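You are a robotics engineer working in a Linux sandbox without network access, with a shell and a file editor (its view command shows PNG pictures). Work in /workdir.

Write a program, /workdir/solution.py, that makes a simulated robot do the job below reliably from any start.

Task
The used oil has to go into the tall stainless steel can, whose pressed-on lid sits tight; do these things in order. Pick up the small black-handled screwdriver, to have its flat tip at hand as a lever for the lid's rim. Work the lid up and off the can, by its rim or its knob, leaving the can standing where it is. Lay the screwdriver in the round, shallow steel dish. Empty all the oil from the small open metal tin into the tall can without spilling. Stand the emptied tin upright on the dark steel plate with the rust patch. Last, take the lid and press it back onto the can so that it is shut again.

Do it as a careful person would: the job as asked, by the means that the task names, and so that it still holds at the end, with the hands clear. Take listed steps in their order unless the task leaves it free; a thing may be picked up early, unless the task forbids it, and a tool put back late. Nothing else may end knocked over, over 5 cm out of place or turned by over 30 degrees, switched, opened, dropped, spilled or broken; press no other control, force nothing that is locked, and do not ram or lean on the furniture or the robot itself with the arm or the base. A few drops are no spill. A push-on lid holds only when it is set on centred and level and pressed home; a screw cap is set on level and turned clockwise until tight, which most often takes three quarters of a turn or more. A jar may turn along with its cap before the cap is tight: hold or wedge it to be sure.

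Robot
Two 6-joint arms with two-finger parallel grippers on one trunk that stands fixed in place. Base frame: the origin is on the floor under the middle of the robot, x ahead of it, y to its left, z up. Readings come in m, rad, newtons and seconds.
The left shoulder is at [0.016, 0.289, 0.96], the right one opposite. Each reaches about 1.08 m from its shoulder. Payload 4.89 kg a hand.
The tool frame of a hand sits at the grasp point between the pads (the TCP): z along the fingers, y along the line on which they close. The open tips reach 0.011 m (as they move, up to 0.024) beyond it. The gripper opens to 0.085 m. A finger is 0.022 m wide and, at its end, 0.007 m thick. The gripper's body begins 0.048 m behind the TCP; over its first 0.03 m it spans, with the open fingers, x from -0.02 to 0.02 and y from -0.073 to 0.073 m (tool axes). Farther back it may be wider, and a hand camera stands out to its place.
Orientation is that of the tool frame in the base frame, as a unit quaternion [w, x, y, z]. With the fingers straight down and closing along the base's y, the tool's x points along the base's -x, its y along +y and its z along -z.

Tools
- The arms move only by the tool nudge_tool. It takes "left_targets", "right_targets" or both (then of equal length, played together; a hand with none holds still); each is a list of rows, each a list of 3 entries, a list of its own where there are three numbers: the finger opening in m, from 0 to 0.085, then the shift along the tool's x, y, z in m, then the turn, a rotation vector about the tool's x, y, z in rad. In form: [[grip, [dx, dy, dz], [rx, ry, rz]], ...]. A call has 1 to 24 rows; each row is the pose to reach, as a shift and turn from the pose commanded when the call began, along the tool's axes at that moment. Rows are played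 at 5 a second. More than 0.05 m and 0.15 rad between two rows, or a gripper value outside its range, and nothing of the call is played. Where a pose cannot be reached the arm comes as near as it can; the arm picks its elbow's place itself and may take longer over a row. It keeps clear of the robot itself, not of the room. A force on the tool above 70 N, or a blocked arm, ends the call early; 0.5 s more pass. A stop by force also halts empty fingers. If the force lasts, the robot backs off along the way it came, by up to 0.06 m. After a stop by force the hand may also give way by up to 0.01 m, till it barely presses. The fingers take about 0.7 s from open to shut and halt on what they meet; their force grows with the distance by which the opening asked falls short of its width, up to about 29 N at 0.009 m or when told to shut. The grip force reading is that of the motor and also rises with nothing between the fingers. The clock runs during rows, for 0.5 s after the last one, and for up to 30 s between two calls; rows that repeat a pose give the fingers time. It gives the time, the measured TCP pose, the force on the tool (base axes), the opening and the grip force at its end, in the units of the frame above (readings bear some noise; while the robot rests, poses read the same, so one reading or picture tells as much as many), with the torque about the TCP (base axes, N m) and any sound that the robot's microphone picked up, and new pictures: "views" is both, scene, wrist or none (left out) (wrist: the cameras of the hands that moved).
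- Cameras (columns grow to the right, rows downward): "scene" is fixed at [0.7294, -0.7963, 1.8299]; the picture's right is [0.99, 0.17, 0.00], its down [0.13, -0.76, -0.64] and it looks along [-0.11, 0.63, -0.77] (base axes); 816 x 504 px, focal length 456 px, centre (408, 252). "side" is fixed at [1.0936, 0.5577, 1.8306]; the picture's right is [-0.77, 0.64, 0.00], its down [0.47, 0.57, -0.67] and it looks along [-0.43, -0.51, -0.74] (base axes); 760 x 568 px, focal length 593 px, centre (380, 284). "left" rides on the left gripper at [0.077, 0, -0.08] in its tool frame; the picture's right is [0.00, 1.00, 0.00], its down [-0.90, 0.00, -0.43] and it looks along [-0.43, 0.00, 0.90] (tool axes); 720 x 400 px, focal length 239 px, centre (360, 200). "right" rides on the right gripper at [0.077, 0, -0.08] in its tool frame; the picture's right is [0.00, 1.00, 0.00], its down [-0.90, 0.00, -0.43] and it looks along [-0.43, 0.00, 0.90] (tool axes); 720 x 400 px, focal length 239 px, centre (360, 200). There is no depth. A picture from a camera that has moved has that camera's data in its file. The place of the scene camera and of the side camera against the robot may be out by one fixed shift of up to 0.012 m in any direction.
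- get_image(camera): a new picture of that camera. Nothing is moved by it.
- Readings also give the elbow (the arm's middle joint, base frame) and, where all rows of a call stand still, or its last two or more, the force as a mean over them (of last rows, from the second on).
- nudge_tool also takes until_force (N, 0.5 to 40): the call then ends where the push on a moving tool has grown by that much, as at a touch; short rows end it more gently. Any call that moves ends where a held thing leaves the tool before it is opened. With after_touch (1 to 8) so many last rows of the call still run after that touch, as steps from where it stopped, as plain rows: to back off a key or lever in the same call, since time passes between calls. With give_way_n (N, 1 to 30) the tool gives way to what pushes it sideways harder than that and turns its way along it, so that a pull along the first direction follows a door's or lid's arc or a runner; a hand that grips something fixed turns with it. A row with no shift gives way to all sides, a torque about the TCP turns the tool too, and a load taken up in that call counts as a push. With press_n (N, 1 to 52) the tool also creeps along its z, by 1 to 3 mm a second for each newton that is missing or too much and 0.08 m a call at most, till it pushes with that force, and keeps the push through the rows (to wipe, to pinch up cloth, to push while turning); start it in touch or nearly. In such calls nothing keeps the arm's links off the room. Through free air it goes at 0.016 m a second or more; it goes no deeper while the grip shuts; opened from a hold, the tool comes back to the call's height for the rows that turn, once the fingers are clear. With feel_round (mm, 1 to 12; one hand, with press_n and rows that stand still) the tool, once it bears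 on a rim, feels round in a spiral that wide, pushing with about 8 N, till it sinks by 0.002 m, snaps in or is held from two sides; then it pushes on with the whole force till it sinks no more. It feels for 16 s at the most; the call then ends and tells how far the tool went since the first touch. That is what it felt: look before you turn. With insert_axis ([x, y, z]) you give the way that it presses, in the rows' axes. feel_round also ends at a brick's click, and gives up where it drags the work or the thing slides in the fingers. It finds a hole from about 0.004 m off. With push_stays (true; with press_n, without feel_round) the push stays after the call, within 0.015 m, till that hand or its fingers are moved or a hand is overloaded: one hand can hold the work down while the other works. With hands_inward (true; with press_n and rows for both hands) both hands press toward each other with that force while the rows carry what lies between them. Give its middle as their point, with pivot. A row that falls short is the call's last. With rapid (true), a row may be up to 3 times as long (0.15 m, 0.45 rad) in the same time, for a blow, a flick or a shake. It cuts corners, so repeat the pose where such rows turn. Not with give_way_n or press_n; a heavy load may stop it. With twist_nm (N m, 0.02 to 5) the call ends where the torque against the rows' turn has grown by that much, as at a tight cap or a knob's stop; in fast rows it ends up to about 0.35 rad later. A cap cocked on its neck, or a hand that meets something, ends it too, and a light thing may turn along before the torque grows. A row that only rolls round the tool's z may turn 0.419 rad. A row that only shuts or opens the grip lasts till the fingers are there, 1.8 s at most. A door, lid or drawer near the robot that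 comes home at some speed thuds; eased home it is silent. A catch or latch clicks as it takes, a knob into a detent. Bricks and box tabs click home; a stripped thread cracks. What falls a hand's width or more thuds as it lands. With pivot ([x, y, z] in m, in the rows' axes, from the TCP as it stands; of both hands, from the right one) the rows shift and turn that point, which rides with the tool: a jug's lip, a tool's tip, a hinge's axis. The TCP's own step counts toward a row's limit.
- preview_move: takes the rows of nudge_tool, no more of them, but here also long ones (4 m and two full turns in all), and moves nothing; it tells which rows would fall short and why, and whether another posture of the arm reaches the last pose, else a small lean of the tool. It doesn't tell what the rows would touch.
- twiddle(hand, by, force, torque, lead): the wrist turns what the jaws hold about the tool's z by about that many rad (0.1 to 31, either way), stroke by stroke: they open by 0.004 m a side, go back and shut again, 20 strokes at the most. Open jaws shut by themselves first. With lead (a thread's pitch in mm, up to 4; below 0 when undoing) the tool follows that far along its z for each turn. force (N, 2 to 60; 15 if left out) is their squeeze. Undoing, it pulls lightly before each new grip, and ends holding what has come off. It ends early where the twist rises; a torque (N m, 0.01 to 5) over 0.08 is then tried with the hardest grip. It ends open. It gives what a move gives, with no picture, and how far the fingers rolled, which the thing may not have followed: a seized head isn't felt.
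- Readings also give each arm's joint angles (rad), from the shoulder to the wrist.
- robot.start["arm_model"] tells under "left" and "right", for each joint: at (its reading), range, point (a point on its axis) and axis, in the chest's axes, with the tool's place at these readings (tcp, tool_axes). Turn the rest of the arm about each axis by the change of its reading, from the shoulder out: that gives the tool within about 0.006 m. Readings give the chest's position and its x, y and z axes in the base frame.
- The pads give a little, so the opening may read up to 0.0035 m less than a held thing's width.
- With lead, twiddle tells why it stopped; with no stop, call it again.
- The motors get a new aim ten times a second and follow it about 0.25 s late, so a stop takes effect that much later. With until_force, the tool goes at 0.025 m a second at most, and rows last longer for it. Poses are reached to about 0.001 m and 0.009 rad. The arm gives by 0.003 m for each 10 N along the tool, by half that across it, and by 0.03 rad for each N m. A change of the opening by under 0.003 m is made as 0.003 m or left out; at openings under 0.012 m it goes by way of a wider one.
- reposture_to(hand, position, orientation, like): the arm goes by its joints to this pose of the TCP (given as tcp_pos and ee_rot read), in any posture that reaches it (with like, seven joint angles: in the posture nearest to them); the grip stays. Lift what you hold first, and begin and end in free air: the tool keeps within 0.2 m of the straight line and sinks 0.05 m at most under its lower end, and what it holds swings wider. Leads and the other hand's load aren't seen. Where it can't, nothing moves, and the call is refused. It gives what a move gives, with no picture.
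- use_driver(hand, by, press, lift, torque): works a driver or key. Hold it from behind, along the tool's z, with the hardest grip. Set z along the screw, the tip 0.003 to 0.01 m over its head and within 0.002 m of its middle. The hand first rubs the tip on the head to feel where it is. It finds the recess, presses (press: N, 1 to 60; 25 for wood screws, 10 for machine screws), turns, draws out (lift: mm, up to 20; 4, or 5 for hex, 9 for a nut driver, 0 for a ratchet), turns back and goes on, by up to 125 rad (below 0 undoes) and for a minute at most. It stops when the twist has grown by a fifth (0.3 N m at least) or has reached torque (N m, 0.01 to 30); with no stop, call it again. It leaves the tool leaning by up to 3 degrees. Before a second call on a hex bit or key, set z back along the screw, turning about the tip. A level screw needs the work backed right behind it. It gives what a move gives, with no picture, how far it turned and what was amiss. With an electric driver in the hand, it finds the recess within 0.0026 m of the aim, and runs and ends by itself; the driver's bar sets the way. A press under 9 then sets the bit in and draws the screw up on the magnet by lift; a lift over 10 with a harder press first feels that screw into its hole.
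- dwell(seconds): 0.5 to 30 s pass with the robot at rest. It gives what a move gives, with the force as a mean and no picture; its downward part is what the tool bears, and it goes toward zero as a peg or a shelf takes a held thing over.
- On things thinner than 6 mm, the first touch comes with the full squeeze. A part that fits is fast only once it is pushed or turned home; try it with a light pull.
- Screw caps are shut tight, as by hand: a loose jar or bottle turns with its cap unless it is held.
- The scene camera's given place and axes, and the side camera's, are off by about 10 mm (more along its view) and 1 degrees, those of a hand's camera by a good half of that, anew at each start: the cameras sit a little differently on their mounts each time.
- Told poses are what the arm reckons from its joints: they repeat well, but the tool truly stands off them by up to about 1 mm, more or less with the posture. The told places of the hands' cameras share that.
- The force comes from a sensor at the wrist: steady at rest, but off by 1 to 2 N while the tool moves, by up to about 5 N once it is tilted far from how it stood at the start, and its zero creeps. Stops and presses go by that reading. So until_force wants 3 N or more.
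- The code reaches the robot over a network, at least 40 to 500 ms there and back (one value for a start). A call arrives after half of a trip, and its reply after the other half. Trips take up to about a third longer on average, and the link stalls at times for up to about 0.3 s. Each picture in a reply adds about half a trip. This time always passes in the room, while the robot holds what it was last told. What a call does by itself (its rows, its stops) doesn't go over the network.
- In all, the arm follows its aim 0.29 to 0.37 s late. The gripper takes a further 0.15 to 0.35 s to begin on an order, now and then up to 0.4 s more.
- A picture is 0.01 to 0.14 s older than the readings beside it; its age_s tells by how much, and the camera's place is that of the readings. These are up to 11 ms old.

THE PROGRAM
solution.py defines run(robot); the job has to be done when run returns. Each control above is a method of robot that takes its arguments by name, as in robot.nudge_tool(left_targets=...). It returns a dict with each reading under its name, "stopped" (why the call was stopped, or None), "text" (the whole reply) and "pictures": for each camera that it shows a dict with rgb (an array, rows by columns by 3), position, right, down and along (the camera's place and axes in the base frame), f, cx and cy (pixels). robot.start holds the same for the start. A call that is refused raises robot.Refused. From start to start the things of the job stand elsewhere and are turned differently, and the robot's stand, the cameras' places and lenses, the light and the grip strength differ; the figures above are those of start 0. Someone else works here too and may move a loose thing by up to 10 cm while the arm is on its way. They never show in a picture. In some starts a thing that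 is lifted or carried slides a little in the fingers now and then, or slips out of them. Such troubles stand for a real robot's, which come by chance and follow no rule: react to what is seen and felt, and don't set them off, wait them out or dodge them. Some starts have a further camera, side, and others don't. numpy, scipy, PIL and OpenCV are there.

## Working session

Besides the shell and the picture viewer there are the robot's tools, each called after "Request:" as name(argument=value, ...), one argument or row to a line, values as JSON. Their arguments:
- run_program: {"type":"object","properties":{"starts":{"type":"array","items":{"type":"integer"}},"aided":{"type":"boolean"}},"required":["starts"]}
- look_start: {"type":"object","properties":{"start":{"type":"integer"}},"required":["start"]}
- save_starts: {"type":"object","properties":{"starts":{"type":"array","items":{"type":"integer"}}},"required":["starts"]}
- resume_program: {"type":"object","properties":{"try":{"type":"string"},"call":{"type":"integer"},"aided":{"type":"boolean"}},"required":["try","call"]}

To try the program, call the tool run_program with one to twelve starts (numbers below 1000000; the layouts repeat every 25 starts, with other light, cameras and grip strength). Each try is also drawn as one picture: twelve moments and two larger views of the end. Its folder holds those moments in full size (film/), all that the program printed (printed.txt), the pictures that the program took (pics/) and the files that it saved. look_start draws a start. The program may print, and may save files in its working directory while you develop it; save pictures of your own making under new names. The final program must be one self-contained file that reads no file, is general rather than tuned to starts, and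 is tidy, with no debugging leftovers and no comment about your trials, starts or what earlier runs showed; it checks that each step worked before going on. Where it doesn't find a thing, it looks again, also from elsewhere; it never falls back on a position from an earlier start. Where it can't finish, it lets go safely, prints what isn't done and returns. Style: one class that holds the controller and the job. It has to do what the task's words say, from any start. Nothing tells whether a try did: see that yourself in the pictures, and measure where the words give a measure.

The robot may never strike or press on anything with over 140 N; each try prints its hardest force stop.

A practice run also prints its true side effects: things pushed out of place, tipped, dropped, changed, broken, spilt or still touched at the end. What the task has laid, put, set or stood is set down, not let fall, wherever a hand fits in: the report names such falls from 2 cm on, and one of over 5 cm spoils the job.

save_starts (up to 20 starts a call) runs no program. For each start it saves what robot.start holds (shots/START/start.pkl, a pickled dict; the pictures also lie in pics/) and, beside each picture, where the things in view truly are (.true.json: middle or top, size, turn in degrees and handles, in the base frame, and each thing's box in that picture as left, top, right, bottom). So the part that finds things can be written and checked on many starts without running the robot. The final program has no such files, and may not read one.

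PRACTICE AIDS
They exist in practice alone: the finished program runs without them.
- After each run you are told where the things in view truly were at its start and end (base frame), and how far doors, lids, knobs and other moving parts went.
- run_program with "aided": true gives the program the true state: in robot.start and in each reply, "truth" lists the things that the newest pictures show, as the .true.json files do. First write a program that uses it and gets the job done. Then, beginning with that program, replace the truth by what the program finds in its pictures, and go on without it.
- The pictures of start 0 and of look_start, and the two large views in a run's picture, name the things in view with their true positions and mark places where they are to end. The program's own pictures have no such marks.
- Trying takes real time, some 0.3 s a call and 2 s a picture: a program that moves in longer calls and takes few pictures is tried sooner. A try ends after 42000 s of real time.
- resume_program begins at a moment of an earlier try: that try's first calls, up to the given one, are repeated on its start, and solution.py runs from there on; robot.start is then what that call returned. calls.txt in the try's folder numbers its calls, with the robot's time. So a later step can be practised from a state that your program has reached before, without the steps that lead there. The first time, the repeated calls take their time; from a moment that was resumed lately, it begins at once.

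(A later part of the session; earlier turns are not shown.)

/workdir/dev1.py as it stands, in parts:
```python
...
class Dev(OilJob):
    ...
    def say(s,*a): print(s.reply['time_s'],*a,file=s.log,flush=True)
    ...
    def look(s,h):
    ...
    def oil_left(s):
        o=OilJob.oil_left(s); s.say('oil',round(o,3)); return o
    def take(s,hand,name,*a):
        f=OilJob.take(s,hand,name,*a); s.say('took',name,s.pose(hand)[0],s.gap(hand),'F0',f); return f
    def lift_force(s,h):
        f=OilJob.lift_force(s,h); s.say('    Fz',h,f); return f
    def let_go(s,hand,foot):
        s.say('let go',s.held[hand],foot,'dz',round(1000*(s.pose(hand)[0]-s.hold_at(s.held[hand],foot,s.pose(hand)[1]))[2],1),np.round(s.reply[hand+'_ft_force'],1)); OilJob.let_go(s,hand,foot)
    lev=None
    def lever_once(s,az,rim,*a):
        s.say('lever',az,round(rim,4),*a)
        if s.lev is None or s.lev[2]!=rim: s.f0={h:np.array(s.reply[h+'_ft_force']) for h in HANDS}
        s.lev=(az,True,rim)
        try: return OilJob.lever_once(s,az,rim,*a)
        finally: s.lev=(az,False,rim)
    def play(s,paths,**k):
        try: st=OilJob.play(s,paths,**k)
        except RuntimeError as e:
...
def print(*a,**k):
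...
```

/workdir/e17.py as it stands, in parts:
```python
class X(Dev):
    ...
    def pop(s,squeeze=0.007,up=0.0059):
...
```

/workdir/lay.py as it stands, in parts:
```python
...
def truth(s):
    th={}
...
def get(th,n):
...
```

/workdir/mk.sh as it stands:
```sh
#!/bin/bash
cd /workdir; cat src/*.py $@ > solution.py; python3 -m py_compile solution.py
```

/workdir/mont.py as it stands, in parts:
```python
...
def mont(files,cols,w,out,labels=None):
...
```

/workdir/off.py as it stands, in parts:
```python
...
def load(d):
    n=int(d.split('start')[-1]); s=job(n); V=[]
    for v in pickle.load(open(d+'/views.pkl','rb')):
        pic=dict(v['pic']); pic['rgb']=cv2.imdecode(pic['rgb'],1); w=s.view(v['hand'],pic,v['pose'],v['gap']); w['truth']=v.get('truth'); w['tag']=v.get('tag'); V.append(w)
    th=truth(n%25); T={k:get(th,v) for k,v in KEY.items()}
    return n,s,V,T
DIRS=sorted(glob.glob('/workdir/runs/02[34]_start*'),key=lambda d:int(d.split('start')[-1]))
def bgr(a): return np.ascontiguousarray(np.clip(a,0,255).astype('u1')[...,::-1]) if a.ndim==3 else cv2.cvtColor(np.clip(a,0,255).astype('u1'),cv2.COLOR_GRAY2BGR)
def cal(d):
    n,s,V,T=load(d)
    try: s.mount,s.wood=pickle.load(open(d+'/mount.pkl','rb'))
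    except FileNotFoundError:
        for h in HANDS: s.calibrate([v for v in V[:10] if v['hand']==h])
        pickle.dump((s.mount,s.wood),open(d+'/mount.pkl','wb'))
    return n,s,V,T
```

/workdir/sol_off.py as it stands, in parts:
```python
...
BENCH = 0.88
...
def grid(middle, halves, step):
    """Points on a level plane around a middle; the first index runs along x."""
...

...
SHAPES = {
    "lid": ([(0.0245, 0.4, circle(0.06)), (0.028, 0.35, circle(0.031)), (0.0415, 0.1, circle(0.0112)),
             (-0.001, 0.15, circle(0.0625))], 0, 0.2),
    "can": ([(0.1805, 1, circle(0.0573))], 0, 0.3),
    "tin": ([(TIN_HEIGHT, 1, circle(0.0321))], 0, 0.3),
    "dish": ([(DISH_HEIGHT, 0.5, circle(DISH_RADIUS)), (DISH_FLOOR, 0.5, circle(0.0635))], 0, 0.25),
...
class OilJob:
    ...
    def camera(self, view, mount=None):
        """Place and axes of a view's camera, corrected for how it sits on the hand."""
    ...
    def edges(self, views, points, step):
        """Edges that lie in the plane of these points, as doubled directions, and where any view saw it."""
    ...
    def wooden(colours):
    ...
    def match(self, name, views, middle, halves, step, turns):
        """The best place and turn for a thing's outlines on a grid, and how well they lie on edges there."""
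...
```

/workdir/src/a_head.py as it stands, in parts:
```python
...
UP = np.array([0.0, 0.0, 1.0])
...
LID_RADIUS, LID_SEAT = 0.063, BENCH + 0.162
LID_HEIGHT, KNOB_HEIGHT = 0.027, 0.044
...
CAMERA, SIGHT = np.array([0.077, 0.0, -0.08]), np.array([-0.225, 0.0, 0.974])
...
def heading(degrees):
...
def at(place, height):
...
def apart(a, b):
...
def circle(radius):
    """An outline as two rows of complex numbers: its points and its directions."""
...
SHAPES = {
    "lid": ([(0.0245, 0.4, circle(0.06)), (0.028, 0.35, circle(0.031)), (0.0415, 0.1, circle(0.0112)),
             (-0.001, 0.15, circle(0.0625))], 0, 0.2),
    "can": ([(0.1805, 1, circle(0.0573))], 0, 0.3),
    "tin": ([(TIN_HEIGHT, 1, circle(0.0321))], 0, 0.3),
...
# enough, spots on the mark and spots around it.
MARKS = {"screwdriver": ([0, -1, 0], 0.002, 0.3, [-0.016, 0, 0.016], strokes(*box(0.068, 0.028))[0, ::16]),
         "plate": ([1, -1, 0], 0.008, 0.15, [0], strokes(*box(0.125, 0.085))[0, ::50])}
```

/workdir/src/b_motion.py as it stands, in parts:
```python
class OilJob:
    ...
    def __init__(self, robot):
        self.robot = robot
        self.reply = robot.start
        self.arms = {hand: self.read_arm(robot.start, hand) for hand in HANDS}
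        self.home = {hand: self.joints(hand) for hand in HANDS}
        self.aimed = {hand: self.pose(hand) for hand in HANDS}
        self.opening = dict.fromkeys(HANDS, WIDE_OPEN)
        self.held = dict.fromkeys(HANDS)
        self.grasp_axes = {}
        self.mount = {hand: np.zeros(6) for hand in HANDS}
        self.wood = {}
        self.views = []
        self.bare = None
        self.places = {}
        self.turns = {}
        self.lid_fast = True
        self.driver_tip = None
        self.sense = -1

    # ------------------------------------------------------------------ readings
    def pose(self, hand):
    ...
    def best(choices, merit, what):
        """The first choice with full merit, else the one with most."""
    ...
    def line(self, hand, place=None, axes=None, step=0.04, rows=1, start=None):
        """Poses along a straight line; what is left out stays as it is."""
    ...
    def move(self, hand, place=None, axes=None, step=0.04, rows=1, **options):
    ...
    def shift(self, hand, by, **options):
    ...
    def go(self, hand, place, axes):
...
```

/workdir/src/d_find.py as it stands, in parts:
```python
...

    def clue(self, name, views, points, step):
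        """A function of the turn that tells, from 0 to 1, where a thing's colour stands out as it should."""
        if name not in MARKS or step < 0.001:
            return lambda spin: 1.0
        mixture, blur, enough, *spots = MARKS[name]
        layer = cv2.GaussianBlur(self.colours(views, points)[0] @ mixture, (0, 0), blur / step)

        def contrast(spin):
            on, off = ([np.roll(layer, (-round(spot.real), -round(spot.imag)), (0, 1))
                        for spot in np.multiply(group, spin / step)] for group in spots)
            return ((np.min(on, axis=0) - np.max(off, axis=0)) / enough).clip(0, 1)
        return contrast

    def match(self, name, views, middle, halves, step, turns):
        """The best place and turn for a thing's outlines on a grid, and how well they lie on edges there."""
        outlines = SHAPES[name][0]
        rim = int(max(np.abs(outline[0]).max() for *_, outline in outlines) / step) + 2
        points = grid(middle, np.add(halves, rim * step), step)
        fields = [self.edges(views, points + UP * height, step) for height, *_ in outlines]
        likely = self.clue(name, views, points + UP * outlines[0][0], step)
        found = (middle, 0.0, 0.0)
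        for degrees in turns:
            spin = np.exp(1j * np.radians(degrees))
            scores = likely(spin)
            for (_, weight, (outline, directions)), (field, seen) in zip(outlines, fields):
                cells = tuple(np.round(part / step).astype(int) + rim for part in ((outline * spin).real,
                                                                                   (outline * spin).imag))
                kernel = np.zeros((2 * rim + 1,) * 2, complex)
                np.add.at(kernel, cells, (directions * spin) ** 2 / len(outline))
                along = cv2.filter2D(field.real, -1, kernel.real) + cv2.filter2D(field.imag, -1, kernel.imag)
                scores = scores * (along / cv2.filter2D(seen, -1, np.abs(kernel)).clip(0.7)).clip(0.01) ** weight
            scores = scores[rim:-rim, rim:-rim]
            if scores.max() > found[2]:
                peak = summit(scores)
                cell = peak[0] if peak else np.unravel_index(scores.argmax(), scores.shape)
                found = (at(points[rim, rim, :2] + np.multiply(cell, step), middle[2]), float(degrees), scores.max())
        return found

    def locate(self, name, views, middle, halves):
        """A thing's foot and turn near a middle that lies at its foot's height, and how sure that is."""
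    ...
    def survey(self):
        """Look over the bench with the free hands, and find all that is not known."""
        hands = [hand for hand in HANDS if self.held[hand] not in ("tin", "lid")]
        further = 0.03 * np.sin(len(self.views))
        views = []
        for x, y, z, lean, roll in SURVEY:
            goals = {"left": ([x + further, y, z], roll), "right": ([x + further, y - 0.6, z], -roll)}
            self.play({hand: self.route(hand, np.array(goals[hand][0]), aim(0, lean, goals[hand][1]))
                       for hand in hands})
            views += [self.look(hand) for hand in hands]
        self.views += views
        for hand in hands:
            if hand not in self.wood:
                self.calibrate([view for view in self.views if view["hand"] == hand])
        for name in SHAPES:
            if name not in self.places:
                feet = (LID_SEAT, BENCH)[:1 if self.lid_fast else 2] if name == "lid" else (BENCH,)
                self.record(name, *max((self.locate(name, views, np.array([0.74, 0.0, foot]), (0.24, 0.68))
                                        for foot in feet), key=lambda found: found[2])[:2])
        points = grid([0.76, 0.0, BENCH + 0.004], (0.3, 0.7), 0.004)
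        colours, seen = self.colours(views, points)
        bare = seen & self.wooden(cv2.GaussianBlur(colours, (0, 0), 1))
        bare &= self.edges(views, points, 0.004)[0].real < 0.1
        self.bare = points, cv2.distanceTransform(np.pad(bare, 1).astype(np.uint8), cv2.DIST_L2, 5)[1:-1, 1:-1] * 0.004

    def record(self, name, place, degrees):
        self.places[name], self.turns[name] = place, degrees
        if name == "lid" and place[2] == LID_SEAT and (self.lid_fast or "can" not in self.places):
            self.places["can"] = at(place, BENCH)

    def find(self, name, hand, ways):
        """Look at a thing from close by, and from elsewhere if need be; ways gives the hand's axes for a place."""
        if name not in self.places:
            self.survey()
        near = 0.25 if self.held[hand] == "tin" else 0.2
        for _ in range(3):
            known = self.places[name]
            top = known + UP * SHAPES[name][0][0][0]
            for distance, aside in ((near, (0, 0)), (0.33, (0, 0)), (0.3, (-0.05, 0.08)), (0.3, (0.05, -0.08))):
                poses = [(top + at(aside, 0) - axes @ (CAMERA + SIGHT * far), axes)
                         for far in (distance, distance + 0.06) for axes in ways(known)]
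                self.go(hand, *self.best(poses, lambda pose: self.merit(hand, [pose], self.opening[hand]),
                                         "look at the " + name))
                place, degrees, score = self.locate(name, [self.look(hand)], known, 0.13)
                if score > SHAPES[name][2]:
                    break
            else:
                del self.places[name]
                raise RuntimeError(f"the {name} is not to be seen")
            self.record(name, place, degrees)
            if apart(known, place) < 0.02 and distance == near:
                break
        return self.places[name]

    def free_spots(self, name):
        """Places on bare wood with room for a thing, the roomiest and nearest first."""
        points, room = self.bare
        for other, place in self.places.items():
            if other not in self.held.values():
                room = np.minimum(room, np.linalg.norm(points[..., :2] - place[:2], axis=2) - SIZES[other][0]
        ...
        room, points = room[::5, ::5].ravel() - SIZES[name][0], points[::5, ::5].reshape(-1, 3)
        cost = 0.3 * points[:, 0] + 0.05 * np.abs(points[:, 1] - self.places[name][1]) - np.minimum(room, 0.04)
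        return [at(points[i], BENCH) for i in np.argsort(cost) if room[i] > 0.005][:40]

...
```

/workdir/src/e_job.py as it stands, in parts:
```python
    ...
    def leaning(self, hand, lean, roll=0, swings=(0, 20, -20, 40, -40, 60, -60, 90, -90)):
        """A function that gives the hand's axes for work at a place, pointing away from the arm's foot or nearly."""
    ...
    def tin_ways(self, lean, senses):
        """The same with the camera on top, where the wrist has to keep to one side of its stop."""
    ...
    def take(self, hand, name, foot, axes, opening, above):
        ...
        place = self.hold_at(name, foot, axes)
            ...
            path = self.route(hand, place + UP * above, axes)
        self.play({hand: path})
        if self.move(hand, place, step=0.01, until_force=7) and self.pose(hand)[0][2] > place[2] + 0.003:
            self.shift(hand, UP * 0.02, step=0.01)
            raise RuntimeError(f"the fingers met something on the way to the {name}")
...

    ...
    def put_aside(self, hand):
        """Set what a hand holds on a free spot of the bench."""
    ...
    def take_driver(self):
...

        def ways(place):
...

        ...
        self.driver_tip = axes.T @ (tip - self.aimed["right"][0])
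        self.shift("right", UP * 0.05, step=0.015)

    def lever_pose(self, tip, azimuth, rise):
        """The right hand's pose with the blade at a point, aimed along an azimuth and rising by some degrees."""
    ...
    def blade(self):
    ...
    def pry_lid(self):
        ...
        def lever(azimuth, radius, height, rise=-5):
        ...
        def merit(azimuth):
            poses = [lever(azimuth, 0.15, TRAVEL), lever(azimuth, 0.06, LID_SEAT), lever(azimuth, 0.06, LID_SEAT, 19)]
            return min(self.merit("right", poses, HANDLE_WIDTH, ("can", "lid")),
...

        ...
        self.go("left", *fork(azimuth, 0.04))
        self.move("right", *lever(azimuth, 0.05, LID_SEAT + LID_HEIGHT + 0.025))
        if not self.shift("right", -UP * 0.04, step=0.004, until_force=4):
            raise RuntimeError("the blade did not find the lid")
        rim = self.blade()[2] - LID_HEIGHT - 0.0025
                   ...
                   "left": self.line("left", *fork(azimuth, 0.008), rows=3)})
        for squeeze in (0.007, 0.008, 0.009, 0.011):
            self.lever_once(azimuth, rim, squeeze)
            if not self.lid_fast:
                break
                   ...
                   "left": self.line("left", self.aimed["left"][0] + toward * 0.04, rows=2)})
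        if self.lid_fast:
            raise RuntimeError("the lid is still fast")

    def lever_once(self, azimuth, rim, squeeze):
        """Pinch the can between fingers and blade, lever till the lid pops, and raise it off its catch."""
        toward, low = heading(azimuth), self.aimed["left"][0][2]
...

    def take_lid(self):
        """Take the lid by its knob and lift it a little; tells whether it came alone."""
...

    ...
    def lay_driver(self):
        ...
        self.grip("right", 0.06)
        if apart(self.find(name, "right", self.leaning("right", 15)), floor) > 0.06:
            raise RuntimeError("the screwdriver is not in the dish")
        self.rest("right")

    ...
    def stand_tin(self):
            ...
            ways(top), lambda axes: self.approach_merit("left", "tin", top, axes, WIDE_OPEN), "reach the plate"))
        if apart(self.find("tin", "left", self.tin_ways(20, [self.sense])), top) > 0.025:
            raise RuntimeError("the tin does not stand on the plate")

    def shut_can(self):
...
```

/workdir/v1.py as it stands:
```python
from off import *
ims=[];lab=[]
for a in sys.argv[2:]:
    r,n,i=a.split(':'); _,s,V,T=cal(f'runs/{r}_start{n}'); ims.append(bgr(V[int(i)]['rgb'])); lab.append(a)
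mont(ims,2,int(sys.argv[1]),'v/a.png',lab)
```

View /workdir/v/a.png

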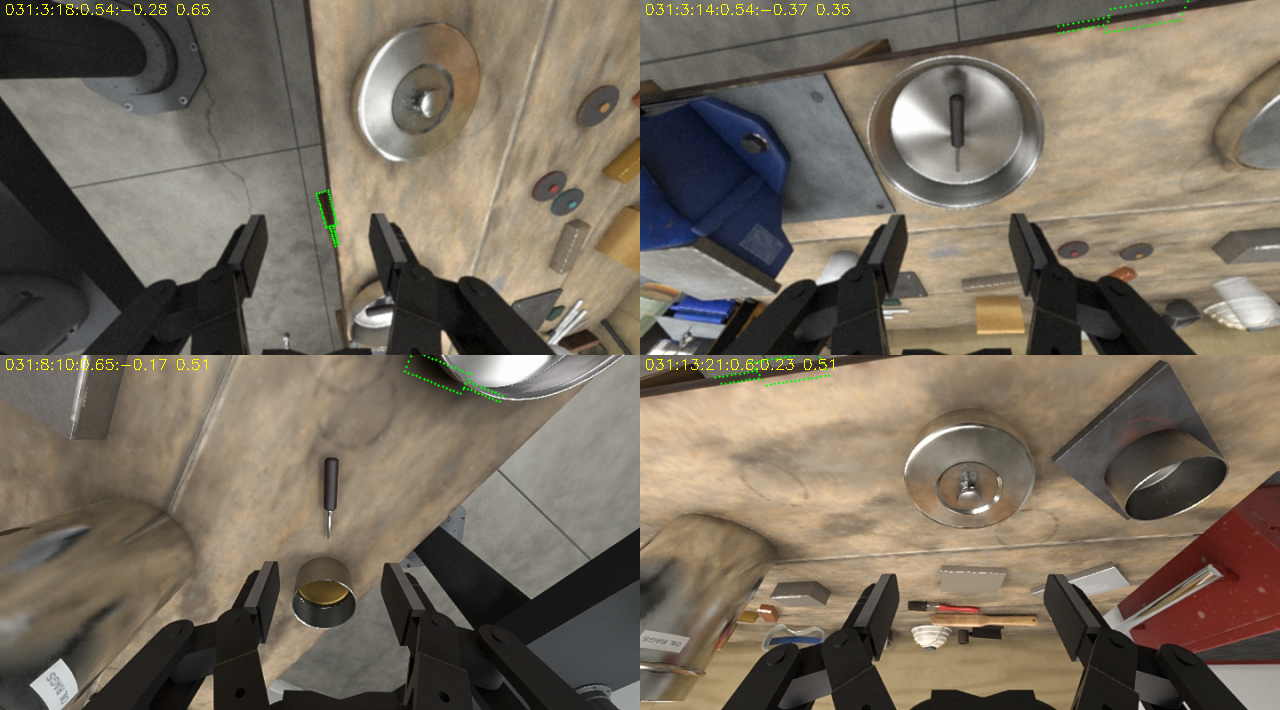

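```bash
cd /workdir && cat > v3.py <<'E'
from off import *
ims=[];lab=[]
for d in sorted(glob.glob('runs/031*'))[:12]:
    n,s,V,T=cal(d); views=V[:10]
    points = grid([0.76, 0.0, BENCH + 0.004], (0.3, 0.7), 0.004)
    colours, seen = s.colours(views, points)
    bare = seen & s.wooden(cv2.GaussianBlur(colours, (0, 0), 1))
    bare &= s.edges(views, points, 0.004)[0].real < 0.1
    room=cv2.distanceTransform(np.pad(bare, 1).astype(np.uint8), cv2.DIST_L2, 5)[1:-1, 1:-1] * 0.004
    im=bgr(np.exp(colours+s.wood['left'])-10); im[bare]=im[bare]//2+np.array([0,90,0],'u1')
    hull=cv2.convexHull(np.argwhere(room>0.02)[:,::-1].astype(np.int32).copy()); cv2.polylines(im,[hull],True,(0,0,255))
    ims.append(im[::-1,::-1].copy()); lab.append(n)
mont(ims,3,460,'v/a.png',lab)
E
python3 v3.py
cat > v4.py <<'E'
from off import *
import sol_off
R=[]
for d in sorted(glob.glob('runs/031*')):
    n,s,V,T=cal(d)
    for i,v in enumerate(V):
        if not v['tag'] or v['tag'][0] not in('lid','dish'): continue
        nm,mid,pl,held=v['tag']; s.places=dict(pl); full=SHAPES['lid']
        p,a,sc=s.match('lid',[v],mid,0.02,0.002,[0]); o=[]
        for h,w,c in full[0]:
            SHAPES['lid']=([(h,1,c)],0,0); o.append(s.match('lid',[v],p,0.0001,0.002,[0])[2]); SHAPES['lid']=full
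        R.append((nm,mid[2]>1,o))
for k in (('lid',True),('lid',False),('dish',False)):
    a=np.array([r[2] for r in R if r[:2]==k]); print(k,len(a),a.min(0).round(2),np.median(a,0).round(2),a.max(0).round(2))
E
python3 v4.py
```

```text
('lid', True) 29 [0.35 0.25 0.2  0.01] [0.46 0.38 0.35 0.01] [0.56 0.48 0.43 0.01]
('lid', False) 9 [0.39 0.3  0.22 0.15] [0.46 0.53 0.32 0.18] [0.58 0.6  0.45 0.2 ]
('dish', False) 11 [0.11 0.15 0.01 0.06] [0.16 0.19 0.01 0.1 ] [0.23 0.25 0.05 0.18]
```

View /workdir/v/a.png

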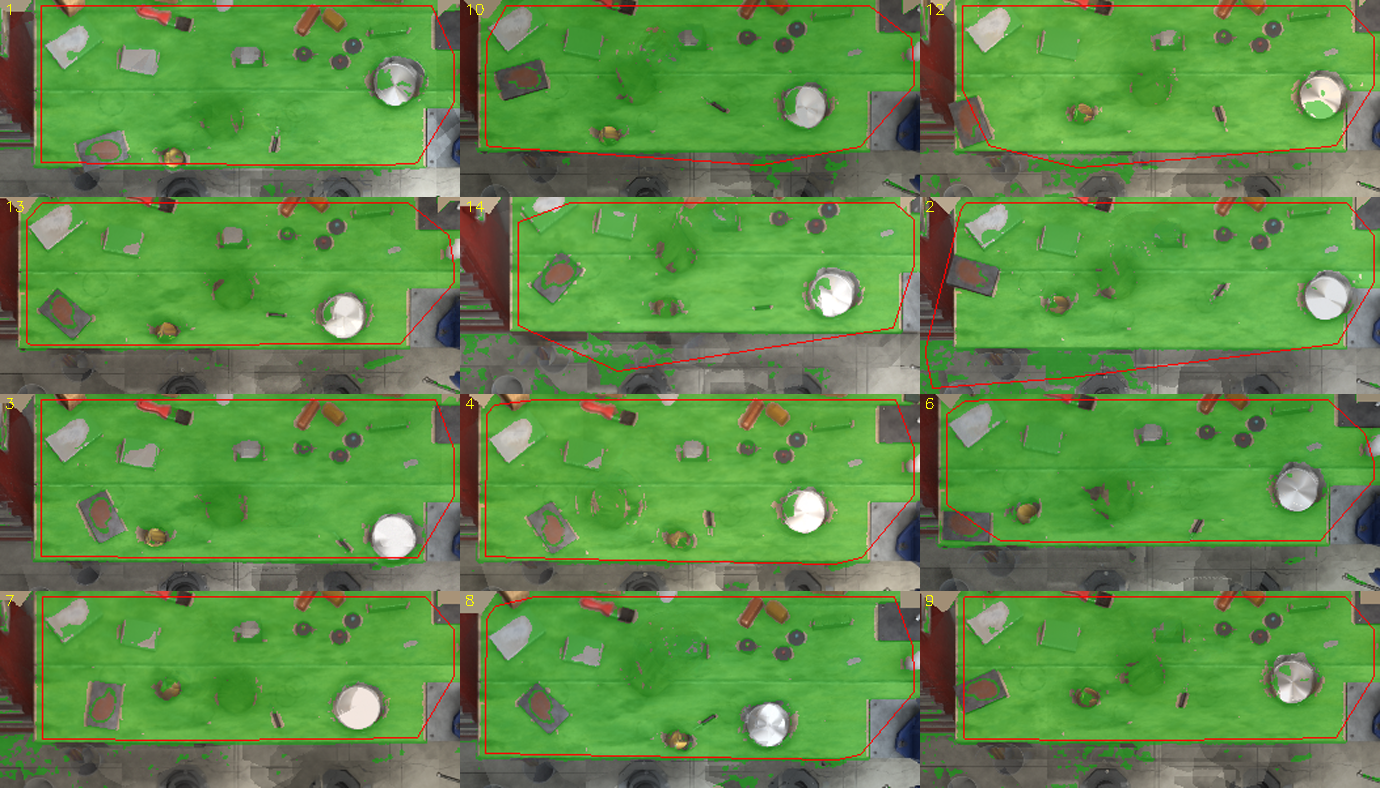

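```bash
cd /workdir && python3 - <<'E'
def sub(f,a,b):
    s=open(f).read(); assert s.count(a)==1,(f,a); open(f,'w').write(s.replace(a,b))
sub('src/a_head.py','''"lid": ([(0.0245, 0.4, circle(0.06)), (0.028, 0.35, circle(0.031)), (0.0415, 0.1, circle(0.0112)),
             (-0.001, 0.15, circle(0.0625))], 0, 0.2),''','''"lid": ([(0.0245, 0.45, circle(0.06)), (0.028, 0.35, circle(0.031)), (0.0415, 0.2, circle(0.0112))], 0, 0.22),''')
sub('src/a_head.py','circle(0.0573))], 0, 0.3)','circle(0.0573))], 0, 0.5)')
sub('src/a_head.py','''MARKS = {"screwdriver": ([0, -1, 0], 0.002, 0.3,''','''MARKS = {"screwdriver": ([0, -1, 0], 0.002, 0.4,''')
open('src/a_head.py','a').write('\n\n')
s=open('src/d_find.py').read()
a=s.index('    def clue('); b=s.index('    def match(')
s=s[:a]+'''    def clue(self, name, views, points, step):
        """A function of the turn that tells, from 0 to 1, where on the bench a thing's colours suit it."""
        inside = (points[..., 0] > self.corner[0] + 0.012) & (points[..., 1] < self.corner[1] - 0.012)
        if name not in MARKS or step < 0.001:
            return lambda spin: inside
        mixture, blur, enough, *spots = MARKS[name]
        colours, seen = self.colours(views, points)
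        layer = np.where(seen, (colours @ mixture).clip(None, 1.0), float(name == "screwdriver"))
        layer = cv2.GaussianBlur(layer, (0, 0), blur / step)

        def contrast(spin):
            on, off = ([np.roll(layer, (-round(spot.real), -round(spot.imag)), (0, 1))
                        for spot in np.multiply(group, spin / step)] for group in spots)
            return ((np.min(on, axis=0) - np.max(off, axis=0)) / enough).clip(0, 1) * inside * seen
        return contrast

'''+s[b:]
a=s.index('        points = grid([0.76'); b=s.index('    def record(')
s=s[:a]+'''
    def map_bench(self, views):
        """Find the bench's front left corner, and how much bare wood there is around each of its points."""
        points = grid([0.76, 0.0, BENCH + 0.004], (0.3, 0.7), 0.004)
        colours, seen = self.colours(views, points)
        colours = cv2.GaussianBlur(colours, (0, 0), 1)
        bare = seen & self.wooden(colours) & (self.edges(views, points, 0.004)[0].real < 0.1)
        greyness = np.median(colours[:, 75:-75, 2] - colours[:, 75:-75, 0], axis=1)
        front = np.argmax(np.cumsum(greyness - np.median(greyness[:12]) / 2)) + 1
        end = np.argmax(np.cumsum(bare[front:].mean(axis=0) - 0.25))
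        bare[:front] = bare[:, end:] = False
        self.corner = points[front, end]
        self.bare = points, cv2.distanceTransform(np.pad(bare, 1).astype(np.uint8), cv2.DIST_L2, 5)[1:-1, 1:-1] * 0.004

'''+s[b:]
open('src/d_find.py','w').write(s)
sub('src/d_find.py','''        for name in SHAPES:
            if name not in self.places:
                feet''','''        if self.bare is None:
            self.map_bench(views)
        for name in SHAPES:
            if name not in self.places:
                feet''')
sub('src/b_motion.py','        self.bare = None\n','        self.corner = None\n        self.bare = None\n')
sub('off.py','''    return n,s,V,T
from''' if False else '''open(d+'/mount.pkl','wb'))
    return n,s,V,T''','''open(d+'/mount.pkl','wb'))
    s.map_bench(V[:10])
    return n,s,V,T''')
E
cat > v3.py <<'E'
from off import *
for d in sorted(glob.glob('runs/031*')+glob.glob('runs/02[348]*')):
    n,s,V,T=cal(d); print(n,s.corner[:2],end=' | ')
E
python3 v3.py; echo; time python3 fp.py screwdriver,lid,can,tin,dish,plate 'runs/031*' 'runs/028*'
```

```text
0 [0.648 0.64 ] | 1 [0.552 0.592] | 11 [0.6   0.636] | 14 [0.652 0.54 ] | 17 [0.552 0.588] | 19 [0.6   0.636] | 22 [0.6   0.588] | 3 [0.552 0.592] | 4 [0.552 0.636] | 5 [0.552 0.54 ] | 8 [0.552 0.636] | 11 [0.6   0.636] | 5 [0.552 0.54 ] | 1 [0.552 0.592] | 10 [0.6  0.64] | 12 [0.604 0.588] | 13 [0.6   0.636] | 14 [0.652 0.54 ] | 2 [0.6   0.588] | 3 [0.552 0.592] | 4 [0.552 0.636] | 6 [0.6   0.636] | 7 [0.6   0.588] | 8 [0.552 0.636] | 9 [0.6   0.588] | 
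screwdriver 32 true low 3:14 0.22 3:32 0.23 3:34 0.24 8:14 0.27 3:36 0.28 median 0.46 err mean [0.8 1.9] sd [ 1.6 10.7] max [ 4.3 61.4] (3, 14)
   false 5:22 tin 0.33 [0.64 0.38 0.88] | 6:19 tin 0.31 [0.67 0.53 0.88] | 11:20 tin 0.29 [0.76 0.48 0.88] | 13:19 tin 0.24 [0.73 0.48 0.88] |
   false own 3:14 0.22 [ 0.6  -0.43  0.89] | 3:36 0.21 [ 0.61 -0.43  0.89] | 3:34 0.19 [ 0.6  -0.43  0.89] | 3:32 0.15 [ 0.62 -0.59  0.89] |
lid 45 true low 2:12 0.31 12:25 0.32 14:13 0.32 8:12 0.33 14:14 0.33 median 0.41 err mean [ 0.4 -0.2] sd [1.4 0.8] max [4.3 1.7] (10, 14)
   false 9:20 can 0.31 [0.8  0.02 1.04] | 11:21 can 0.31 [ 0.75 -0.02  1.04] | 11:17 can 0.30 [ 0.75 -0.02  1.04] | 12:24 can 0.30 [ 0.79 -0.    1.04] |
   false own 11:13 0.22 [ 0.68 -0.14  1.04] | 11:12 0.18 [ 0.7  -0.14  1.04] | 7:12 0.17 [ 0.69 -0.14  1.04] | 7:11 0.17 [ 0.69 -0.14  1.04] |
can 18 true low 13:16 0.78 8:16 0.80 6:20 0.80 5:23 0.82 9:20 0.82 median 0.85 err mean [-0.  -0.4] sd [1.  0.9] max [1.8 1.9] (9, 16)
   false 10:18 can 0.42 [0.7  0.24 0.88] | 12:18 can 0.41 [0.71 0.11 0.88] | 6:16 can 0.40 [0.65 0.21 0.88] | 9:16 can 0.36 [0.7  0.12 0.88] |
   false own 10:18 0.42 [0.7  0.24 0.88] | 12:18 0.41 [0.71 0.11 0.88] | 6:16 0.40 [0.65 0.21 0.88] | 9:16 0.36 [0.7  0.12 0.88] |
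tin 20 true low 12:17 0.39 5:18 0.40 12:21 0.41 10:17 0.42 4:15 0.43 median 0.57 err mean [ 0.6 -0.2] sd [1.  0.9] max [2.  2.2] (11, 16)
   false 1:15 scr 0.71 [ 0.85 -0.75  0.88] | 7:17 scr 0.41 [0.72 0.16 0.88] | 3:31 scr 0.40 [ 0.59 -0.49  0.88] | 2:14 scr 0.37 [ 0.72 -0.55  0.88] |
   false own 13:19 0.33 [0.69 0.38 0.89] | 9:19 0.28 [0.7  0.4  0.89] | 10:21 0.26 [0.92 0.54 0.89] | 9:15 0.25 [0.69 0.32 0.88] |
dish 13 true low 6:13 0.42 8:13 0.43 5:16 0.47 9:13 0.47 12:15 0.49 median 0.49 err mean [0.9 0. ] sd [0.9 0.4] max [2.2 0.8] (13, 13)
   false 6:21 lid 0.29 [ 0.67 -0.05  0.88] | 3:18 scr 0.29 [ 0.65 -0.18  0.88] | 10:23 lid 0.28 [0.69 0.01 0.88] | 3:22 scr 0.28 [ 0.65 -0.18  0.88] |
   false own 2:13 0.14 [ 0.69 -0.66  0.88] | 9:13 0.13 [ 0.88 -0.31  0.88] | 8:13 0.13 [ 0.76 -0.27  0.88] | 12:15 0.13 [ 0.67 -0.62  0.88] |
plate 9 true low 8:18 0.42 10:20 0.42 4:18 0.46 13:18 0.48 12:22 0.49 median 0.49 err mean [-1.2 -0.5] sd [0.8 0.7] max [2.4 1.8] (6, 18)
   false 9:21 lid 0.17 [0.76 0.47 0.88] | 9:14 scr 0.07 [ 0.81 -0.42  0.88] | 3:32 scr 0.07 [ 0.58 -0.55  0.88] | 13:21 lid 0.07 [0.75 0.37 0.88] |
   false own 13:18 0.03 [0.74 0.38 0.88] | 9:18 0.02 [0.88 0.55 0.88] | 4:18 0.01 [0.59 0.32 0.88] | 10:20 0.01 [0.86 0.41 0.88] |
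real	1m47.368s
user	3m16.620s
sys	0m1.015s
```

```bash
cd /workdir && cat > jumps.py <<'E'
import sys,glob,re,numpy as np
for p in sys.argv[1:]:
  for d in sorted(glob.glob(p)):
    last={}; o=[]
    for l in open(d+'/log.txt'):
        m=re.match(r'(\S+) see (\d+) (\w+) \[(.*?)\]',l)
        if m:
            x=np.array(m[4].split(),float)
            if m[3] in last and np.hypot(*(x-last[m[3]])[:2])>0.015: o.append('%s %s %.0fmm'%(m[1],m[3],1e3*np.hypot(*(x-last[m[3]])[:2])))
            last[m[3]]=x
        m=re.match(r'(\S+) took (\w+)',l)
        if m: last.pop(m[2],None)
        if 'slipped' in l and '>>>' in l: o.append(l.strip()[-40:])
    print(d,o[:4])
E
python3 jumps.py 'runs/031*' 'runs/02[678]*'; grep -E "see|took" runs/031_start13/log.txt | head -9
```

```text
runs/031_start1 ['186.7 screwdriver 147mm']
runs/031_start10 []
runs/031_start12 ['f: the lid slipped out of the left hand.', 'e: the tin slipped out of the left hand.']
runs/031_start13 []
runs/031_start14 []
runs/031_start2 ['196.1 screwdriver 105mm', '200.8 screwdriver 147mm', '211.1 screwdriver 118mm', '222.1 screwdriver 133mm']
runs/031_start3 ['184.8 screwdriver 120mm', '189.5 screwdriver 64mm', '199.2 screwdriver 112mm', '209.8 screwdriver 90mm']
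runs/031_start4 []
runs/031_start6 []
runs/031_start7 ['259.4 lid 20mm', 'rewdriver slipped out of the right hand.', '289.6 screwdriver 117mm', '295.1 screwdriver 100mm']
runs/031_start8 []
runs/031_start9 []
36.0 see 9 lid [ 0.773  -0.0093  1.042 ] 0.0 score 0.31 err [-1.   0.7] 
36.0 see 9 tin [0.6458 0.1951 0.88  ] 0.0 score 0.60 err [-1.2  0.1] 
36.0 see 9 dish [ 0.6929 -0.3435  0.88  ] 0.0 score 0.52 err [-0.1 -0.5] 
36.0 see 9 plate [0.7017 0.502  0.88  ] 49.0 score 0.58 err [-1.3 -1. ] 
36.0 see 9 screwdriver [ 0.6996 -0.1434  0.88  ] 266.0 score 0.46 err [ 0.1 -0.8] 1
60.9 see 10 screwdriver [ 0.7002 -0.1428  0.88  ] 265.0 score 0.50 err [ 0.8 -0.2] 0
73.4 took screwdriver [ 0.6993 -0.1502  0.9047] 0.0127 F0 0.3
90.4 see 11 lid [ 0.7728 -0.0097  1.042 ] 0.0 score 0.41 err [-1.2  0.3] 
126.0 see 12 lid [ 0.7743 -0.013   1.042 ] 0.0 score 0.39 err [ 0.3 -0. ] Traceback (most recent call last):
  File "/workdir/jumps.py", line 5, in <module>
    for l in open(d+'/log.txt'):
             ~~~~^^^^^^^^^^^^^^
FileNotFoundError: [Errno 2] No such file or directory: 'runs/026_start11/log.txt'
```

```bash
cd /workdir && cat lay.py | head -30; python3 - <<'E'
import sys; sys.argv=['x']
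from lay import truth
for n in (12,):
    for t in truth(n) if isinstance(truth(n),list) else truth(n).values():
        c=t.get('centre') or t.get('top')
        if c and (abs(c[1])>0.5 or c[2]>0.93): print(t['name'],c,t.get('size'),t.get('yaw'))
E
```

```text
import json,glob,numpy as np
def truth(s):
    th={}
    for f in glob.glob(f'/workdir/shots/{s}/pics/*.true.json'):
        for t in json.load(open(f))['things']: th[t['name']]=t
    return th
def get(th,n):
    for k,v in th.items():
        if n in k and not (n=='can' and 'lid' in k): return v
if __name__=='__main__':
  for s in range(25):
    th=truth(s); 
    if s+25<40:
        th2=truth(s+25)
    o=[]
    for n in('can','screwdriver','dish','oil tin','rusty'):
        t=get(th,n)
        o.append('%s %s'%(n[:3],'(%.3f %.3f %4d)'%(t['centre'][0],t['centre'][1],t['yaw']) if t else '   ---             '))
    sd=get(th,'screwdriver'); c=np.array(get(th,'can')['centre'][:2])
    if sd:
        p=np.array(sd['centre'][:2]); u=np.array([np.cos(np.radians(sd['yaw'])),np.sin(np.radians(sd['yaw']))]); g=p-0.008*u
        o.append('tcp %.3f camH %.3f camT %.3f'%(np.linalg.norm(g-c),np.linalg.norm(g-0.077*u-c),np.linalg.norm(g+0.077*u-c)))
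    print('%2d'%s,*o)
stainless rag can [0.79, -0.003, 0.971] [0.117, 0.117, 0.182] -72.0
steel parts dish [0.759, -0.519, 0.901] [0.15, 0.146, 0.042] -48.0
rusty steel plate [0.687, 0.549, 0.885] [0.14, 0.09, 0.01] 20.0
rag can lid [0.79, -0.003, 1.064] [0.126, 0.126, 0.044] -72.0
```

View /workdir/shots/12/pics/000_scene.png

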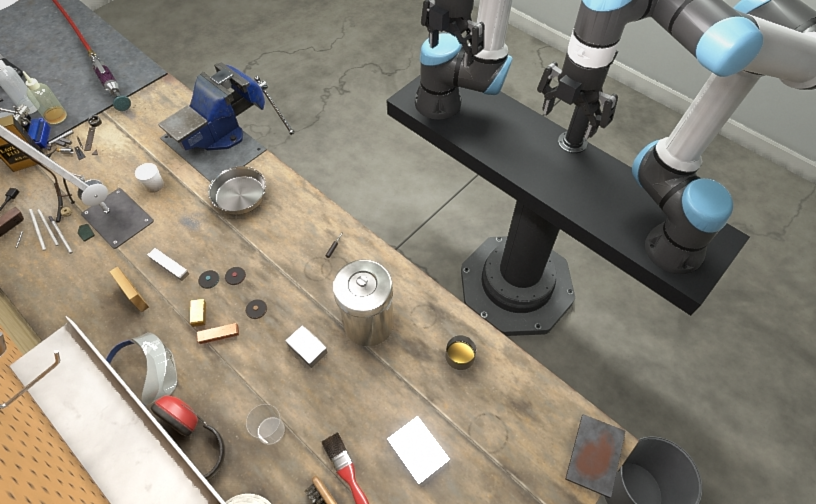

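```bash
cd /workdir && python3 v1.py 640 031:12:0 031:12:8 031:12:22 031:12:5; python3 - <<'E'
import sys; sys.argv=['x']
from off import *
n,s,V,T=cal('runs/031_start12')
for i in (0,8,22,5): print(i,s.camera(V[i])[0])
E
```

```text
0 [0.4681 0.4128 1.2119]
8 [0.4953 0.4549 1.2966]
22 [0.5498 0.5758 1.0905]
5 [ 0.7    -0.5377  1.2936]
```

View /workdir/v/a.png

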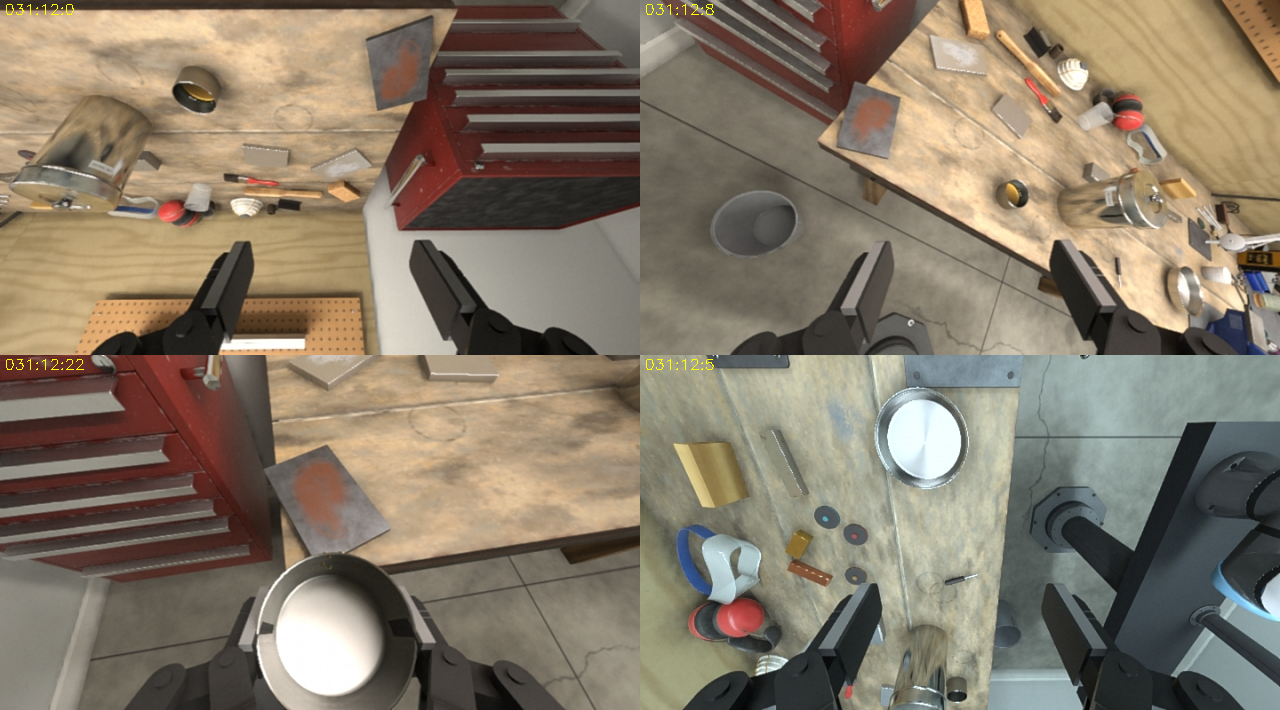

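```bash
cd /workdir && python3 - <<'E'
def sub(f,a,b):
    s=open(f).read(); assert s.count(a)==1,(f,a); open(f,'w').write(s.replace(a,b))
f='src/e_job.py'
s=open(f).read()
a=s.index('    def lever_once('); b=s.index('    def take_lid(')
s=s[:a]+'''    def lever_once(self, azimuth, rim, firmness):
        """Pinch the can between fingers and blade, lever till the lid pops, and raise its rim off the catch."""
        toward, low = heading(azimuth), self.aimed["left"][0][2]
        if not self.play({hand: self.line(hand, self.aimed[hand][0] + toward * 0.022 * sign, step=0.003)
                          for hand, sign in (("right", 1), ("left", -1))}, until_force=4):
            raise RuntimeError("the hands did not find the can's wall")
        tip, squeeze = at(self.blade(), rim + 0.0015 * firmness), toward * (0.0063 + 0.0007 * firmness)
        self.move("right", *self.lever_pose(tip, azimuth, -5), rows=3)
        self.play({"right": self.line("right", self.aimed["right"][0] + squeeze, rows=4),
                   "left": self.line("left", at(self.aimed["left"][0] - squeeze, low - 0.002), rows=4)})
        for rise in (-1, 3, 7, 11):
            self.move("right", *self.lever_pose(tip + squeeze, azimuth, rise), rows=2)
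            if not self.lid_fast:
                break
        lift = 0.0 if self.lid_fast else 0.005
        self.play({"right": self.line("right", at(self.pose("right")[0], self.aimed["right"][0][2] + lift), rows=6),
                   "left": self.line("left", at(self.pose("left")[0] + toward * 0.001, low), rows=6)})
        self.shift("right", UP * lift, rows=3)
        self.move("right", *self.lever_pose(at(self.blade(), rim - 0.006), azimuth, -5), rows=8)
        self.play({hand: self.line(hand, self.aimed[hand][0] + toward * 0.007 * sign)
                   for hand, sign in (("right", -1), ("left", 1))})

'''+s[b:]
open(f,'w').write(s)
sub(f,'''        for squeeze in (0.007, 0.008, 0.009, 0.011):
            self.lever_once(azimuth, rim, squeeze)
''','''        for firmness in (1, 2, 3):
            self.lever_once(azimuth, rim, firmness)
''')
sub(f,'''        if self.lid_fast:
            raise RuntimeError("the lid is still fast")

    def lever_once''','''        if self.lid_fast:
            raise RuntimeError("the lid is still fast")

    def lever_once''')
sub(f,'lever(azimuth, 0.06, LID_SEAT, 19)]','lever(azimuth, 0.06, LID_SEAT, 11)]')
sub(f,'''            if self.lid_fast:
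                self.take_driver()
''','''            if self.lid_fast:
                if self.held["right"] and self.driver_used:
                    self.put_aside("right")
                self.take_driver()
''')
sub(f,'''        self.shift("right", UP * 0.05, step=0.015)
''','''        self.driver_used = False
        self.shift("right", UP * 0.05, step=0.015)
''')
sub(f,'''        self.move("right", *lever(azimuth, 0.05, LID_SEAT + LID_HEIGHT + 0.025))
''','''        self.move("right", *lever(azimuth, 0.05, LID_SEAT + LID_HEIGHT + 0.025))
        self.driver_used = True
''')
sub('src/b_motion.py','        self.driver_tip = None\n','        self.driver_tip = None\n        self.driver_used = False\n')
sub(f,'''        if apart(self.find(name, "right", self.leaning("right", 15)), floor) > 0.06:
            raise RuntimeError("the screwdriver is not in the dish")
''','''        self.confirm(name, "right", self.leaning("right", 15), floor, 0.05)
''')
sub(f,'''        if apart(self.find("tin", "left", self.tin_ways(20, [self.sense])), top) > 0.025:
            raise RuntimeError("the tin does not stand on the plate")
''','''        self.confirm("tin", "left", self.tin_ways(20, [self.sense]), top, 0.025)
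''')
sub(f,'''        self.play({hand: path})
        if self.move(''','''        self.play({hand: path})
        self.pre(hand, name, foot)
        if self.move(''')
f='src/d_find.py'
s=open(f).read()
a=s.index('    def find('); b=s.index('    def free_spots(')
s=s[:a]+'''    def look_at(self, name, hand, ways, distance, aside=(0, 0)):
        """A picture of a thing's last known place; ways gives the hand's axes for a place."""
        known = self.places[name]
        top = known + at(aside, SHAPES[name][0][0][0])
        poses = [(top - axes @ (CAMERA + SIGHT * far), axes)
                 for far in (distance, distance + 0.06) for axes in ways(known)]
        self.go(hand, *self.best(poses, lambda pose: self.merit(hand, [pose], self.opening[hand]),
                                 "look at the " + name))
        return self.look(hand)

    def find(self, name, hand, ways):
        """Look at a thing from close by till it is where it was last seen, and from elsewhere if need be."""
        if name not in self.places:
            self.survey()
        near = 0.25 if self.held[hand] == "tin" else 0.2
        for _ in range(3):
            known = self.places[name]
            for distance, aside in ((near, (0, 0)), (0.33, (0, 0)), (0.3, (-0.05, 0.08)), (0.3, (0.05, -0.08))):
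                view = self.look_at(name, hand, ways, distance, aside)
                place, degrees, score = self.locate(name, [view], known, 0.13 if distance == near else 0.18)
                if score > SHAPES[name][2]:
                    break
            else:
                break
            self.record(name, place, degrees)
            if apart(known, place) < 0.02:
                return place
        del self.places[name]
        raise RuntimeError(f"the {name} is not to be seen")

    def confirm(self, name, hand, ways, goal, within):
        """See that a thing which was let go has stayed near its goal."""
        score = self.locate(name, [self.look_at(name, hand, ways, 0.2)], goal, 0.7 * within)[2]
        if score < 0.6 * SHAPES[name][2] and apart(self.find(name, hand, ways), goal) > within:
            raise RuntimeError(f"the {name} has not stayed where it was put")

    def pre(self, hand, name, foot):
        pass

'''+s[b:]
open(f,'w').write(s)
sub(f,'''cost = 0.3 * points[:, 0] + 0.05 * np.abs(points[:, 1] - self.places[name][1]) - np.minimum(room, 0.04)''',
'''beside = self.places["can"][1] - 0.15
        cost = 0.2 * points[:, 0] + 0.1 * np.abs(points[:, 1] - beside) - np.minimum(room, 0.035)''')
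sub('src/a_head.py','''([0, -1, 0], 0.002, 0.4,''','''([0, -1, 0], 0.002, 0.35,''')
s=open('dev1.py').read()
s=s.replace("    lev=None\n","""    def pre(s,hand,name,foot):
        s.say('pre'); s.locate(name,[s.look(hand)],foot,0.03)
    lev=None
""")
open('dev1.py','w').write(s)
E
./mk.sh dev1.py; awk 'length>120' src/*.py
```

```text
(no output)
```

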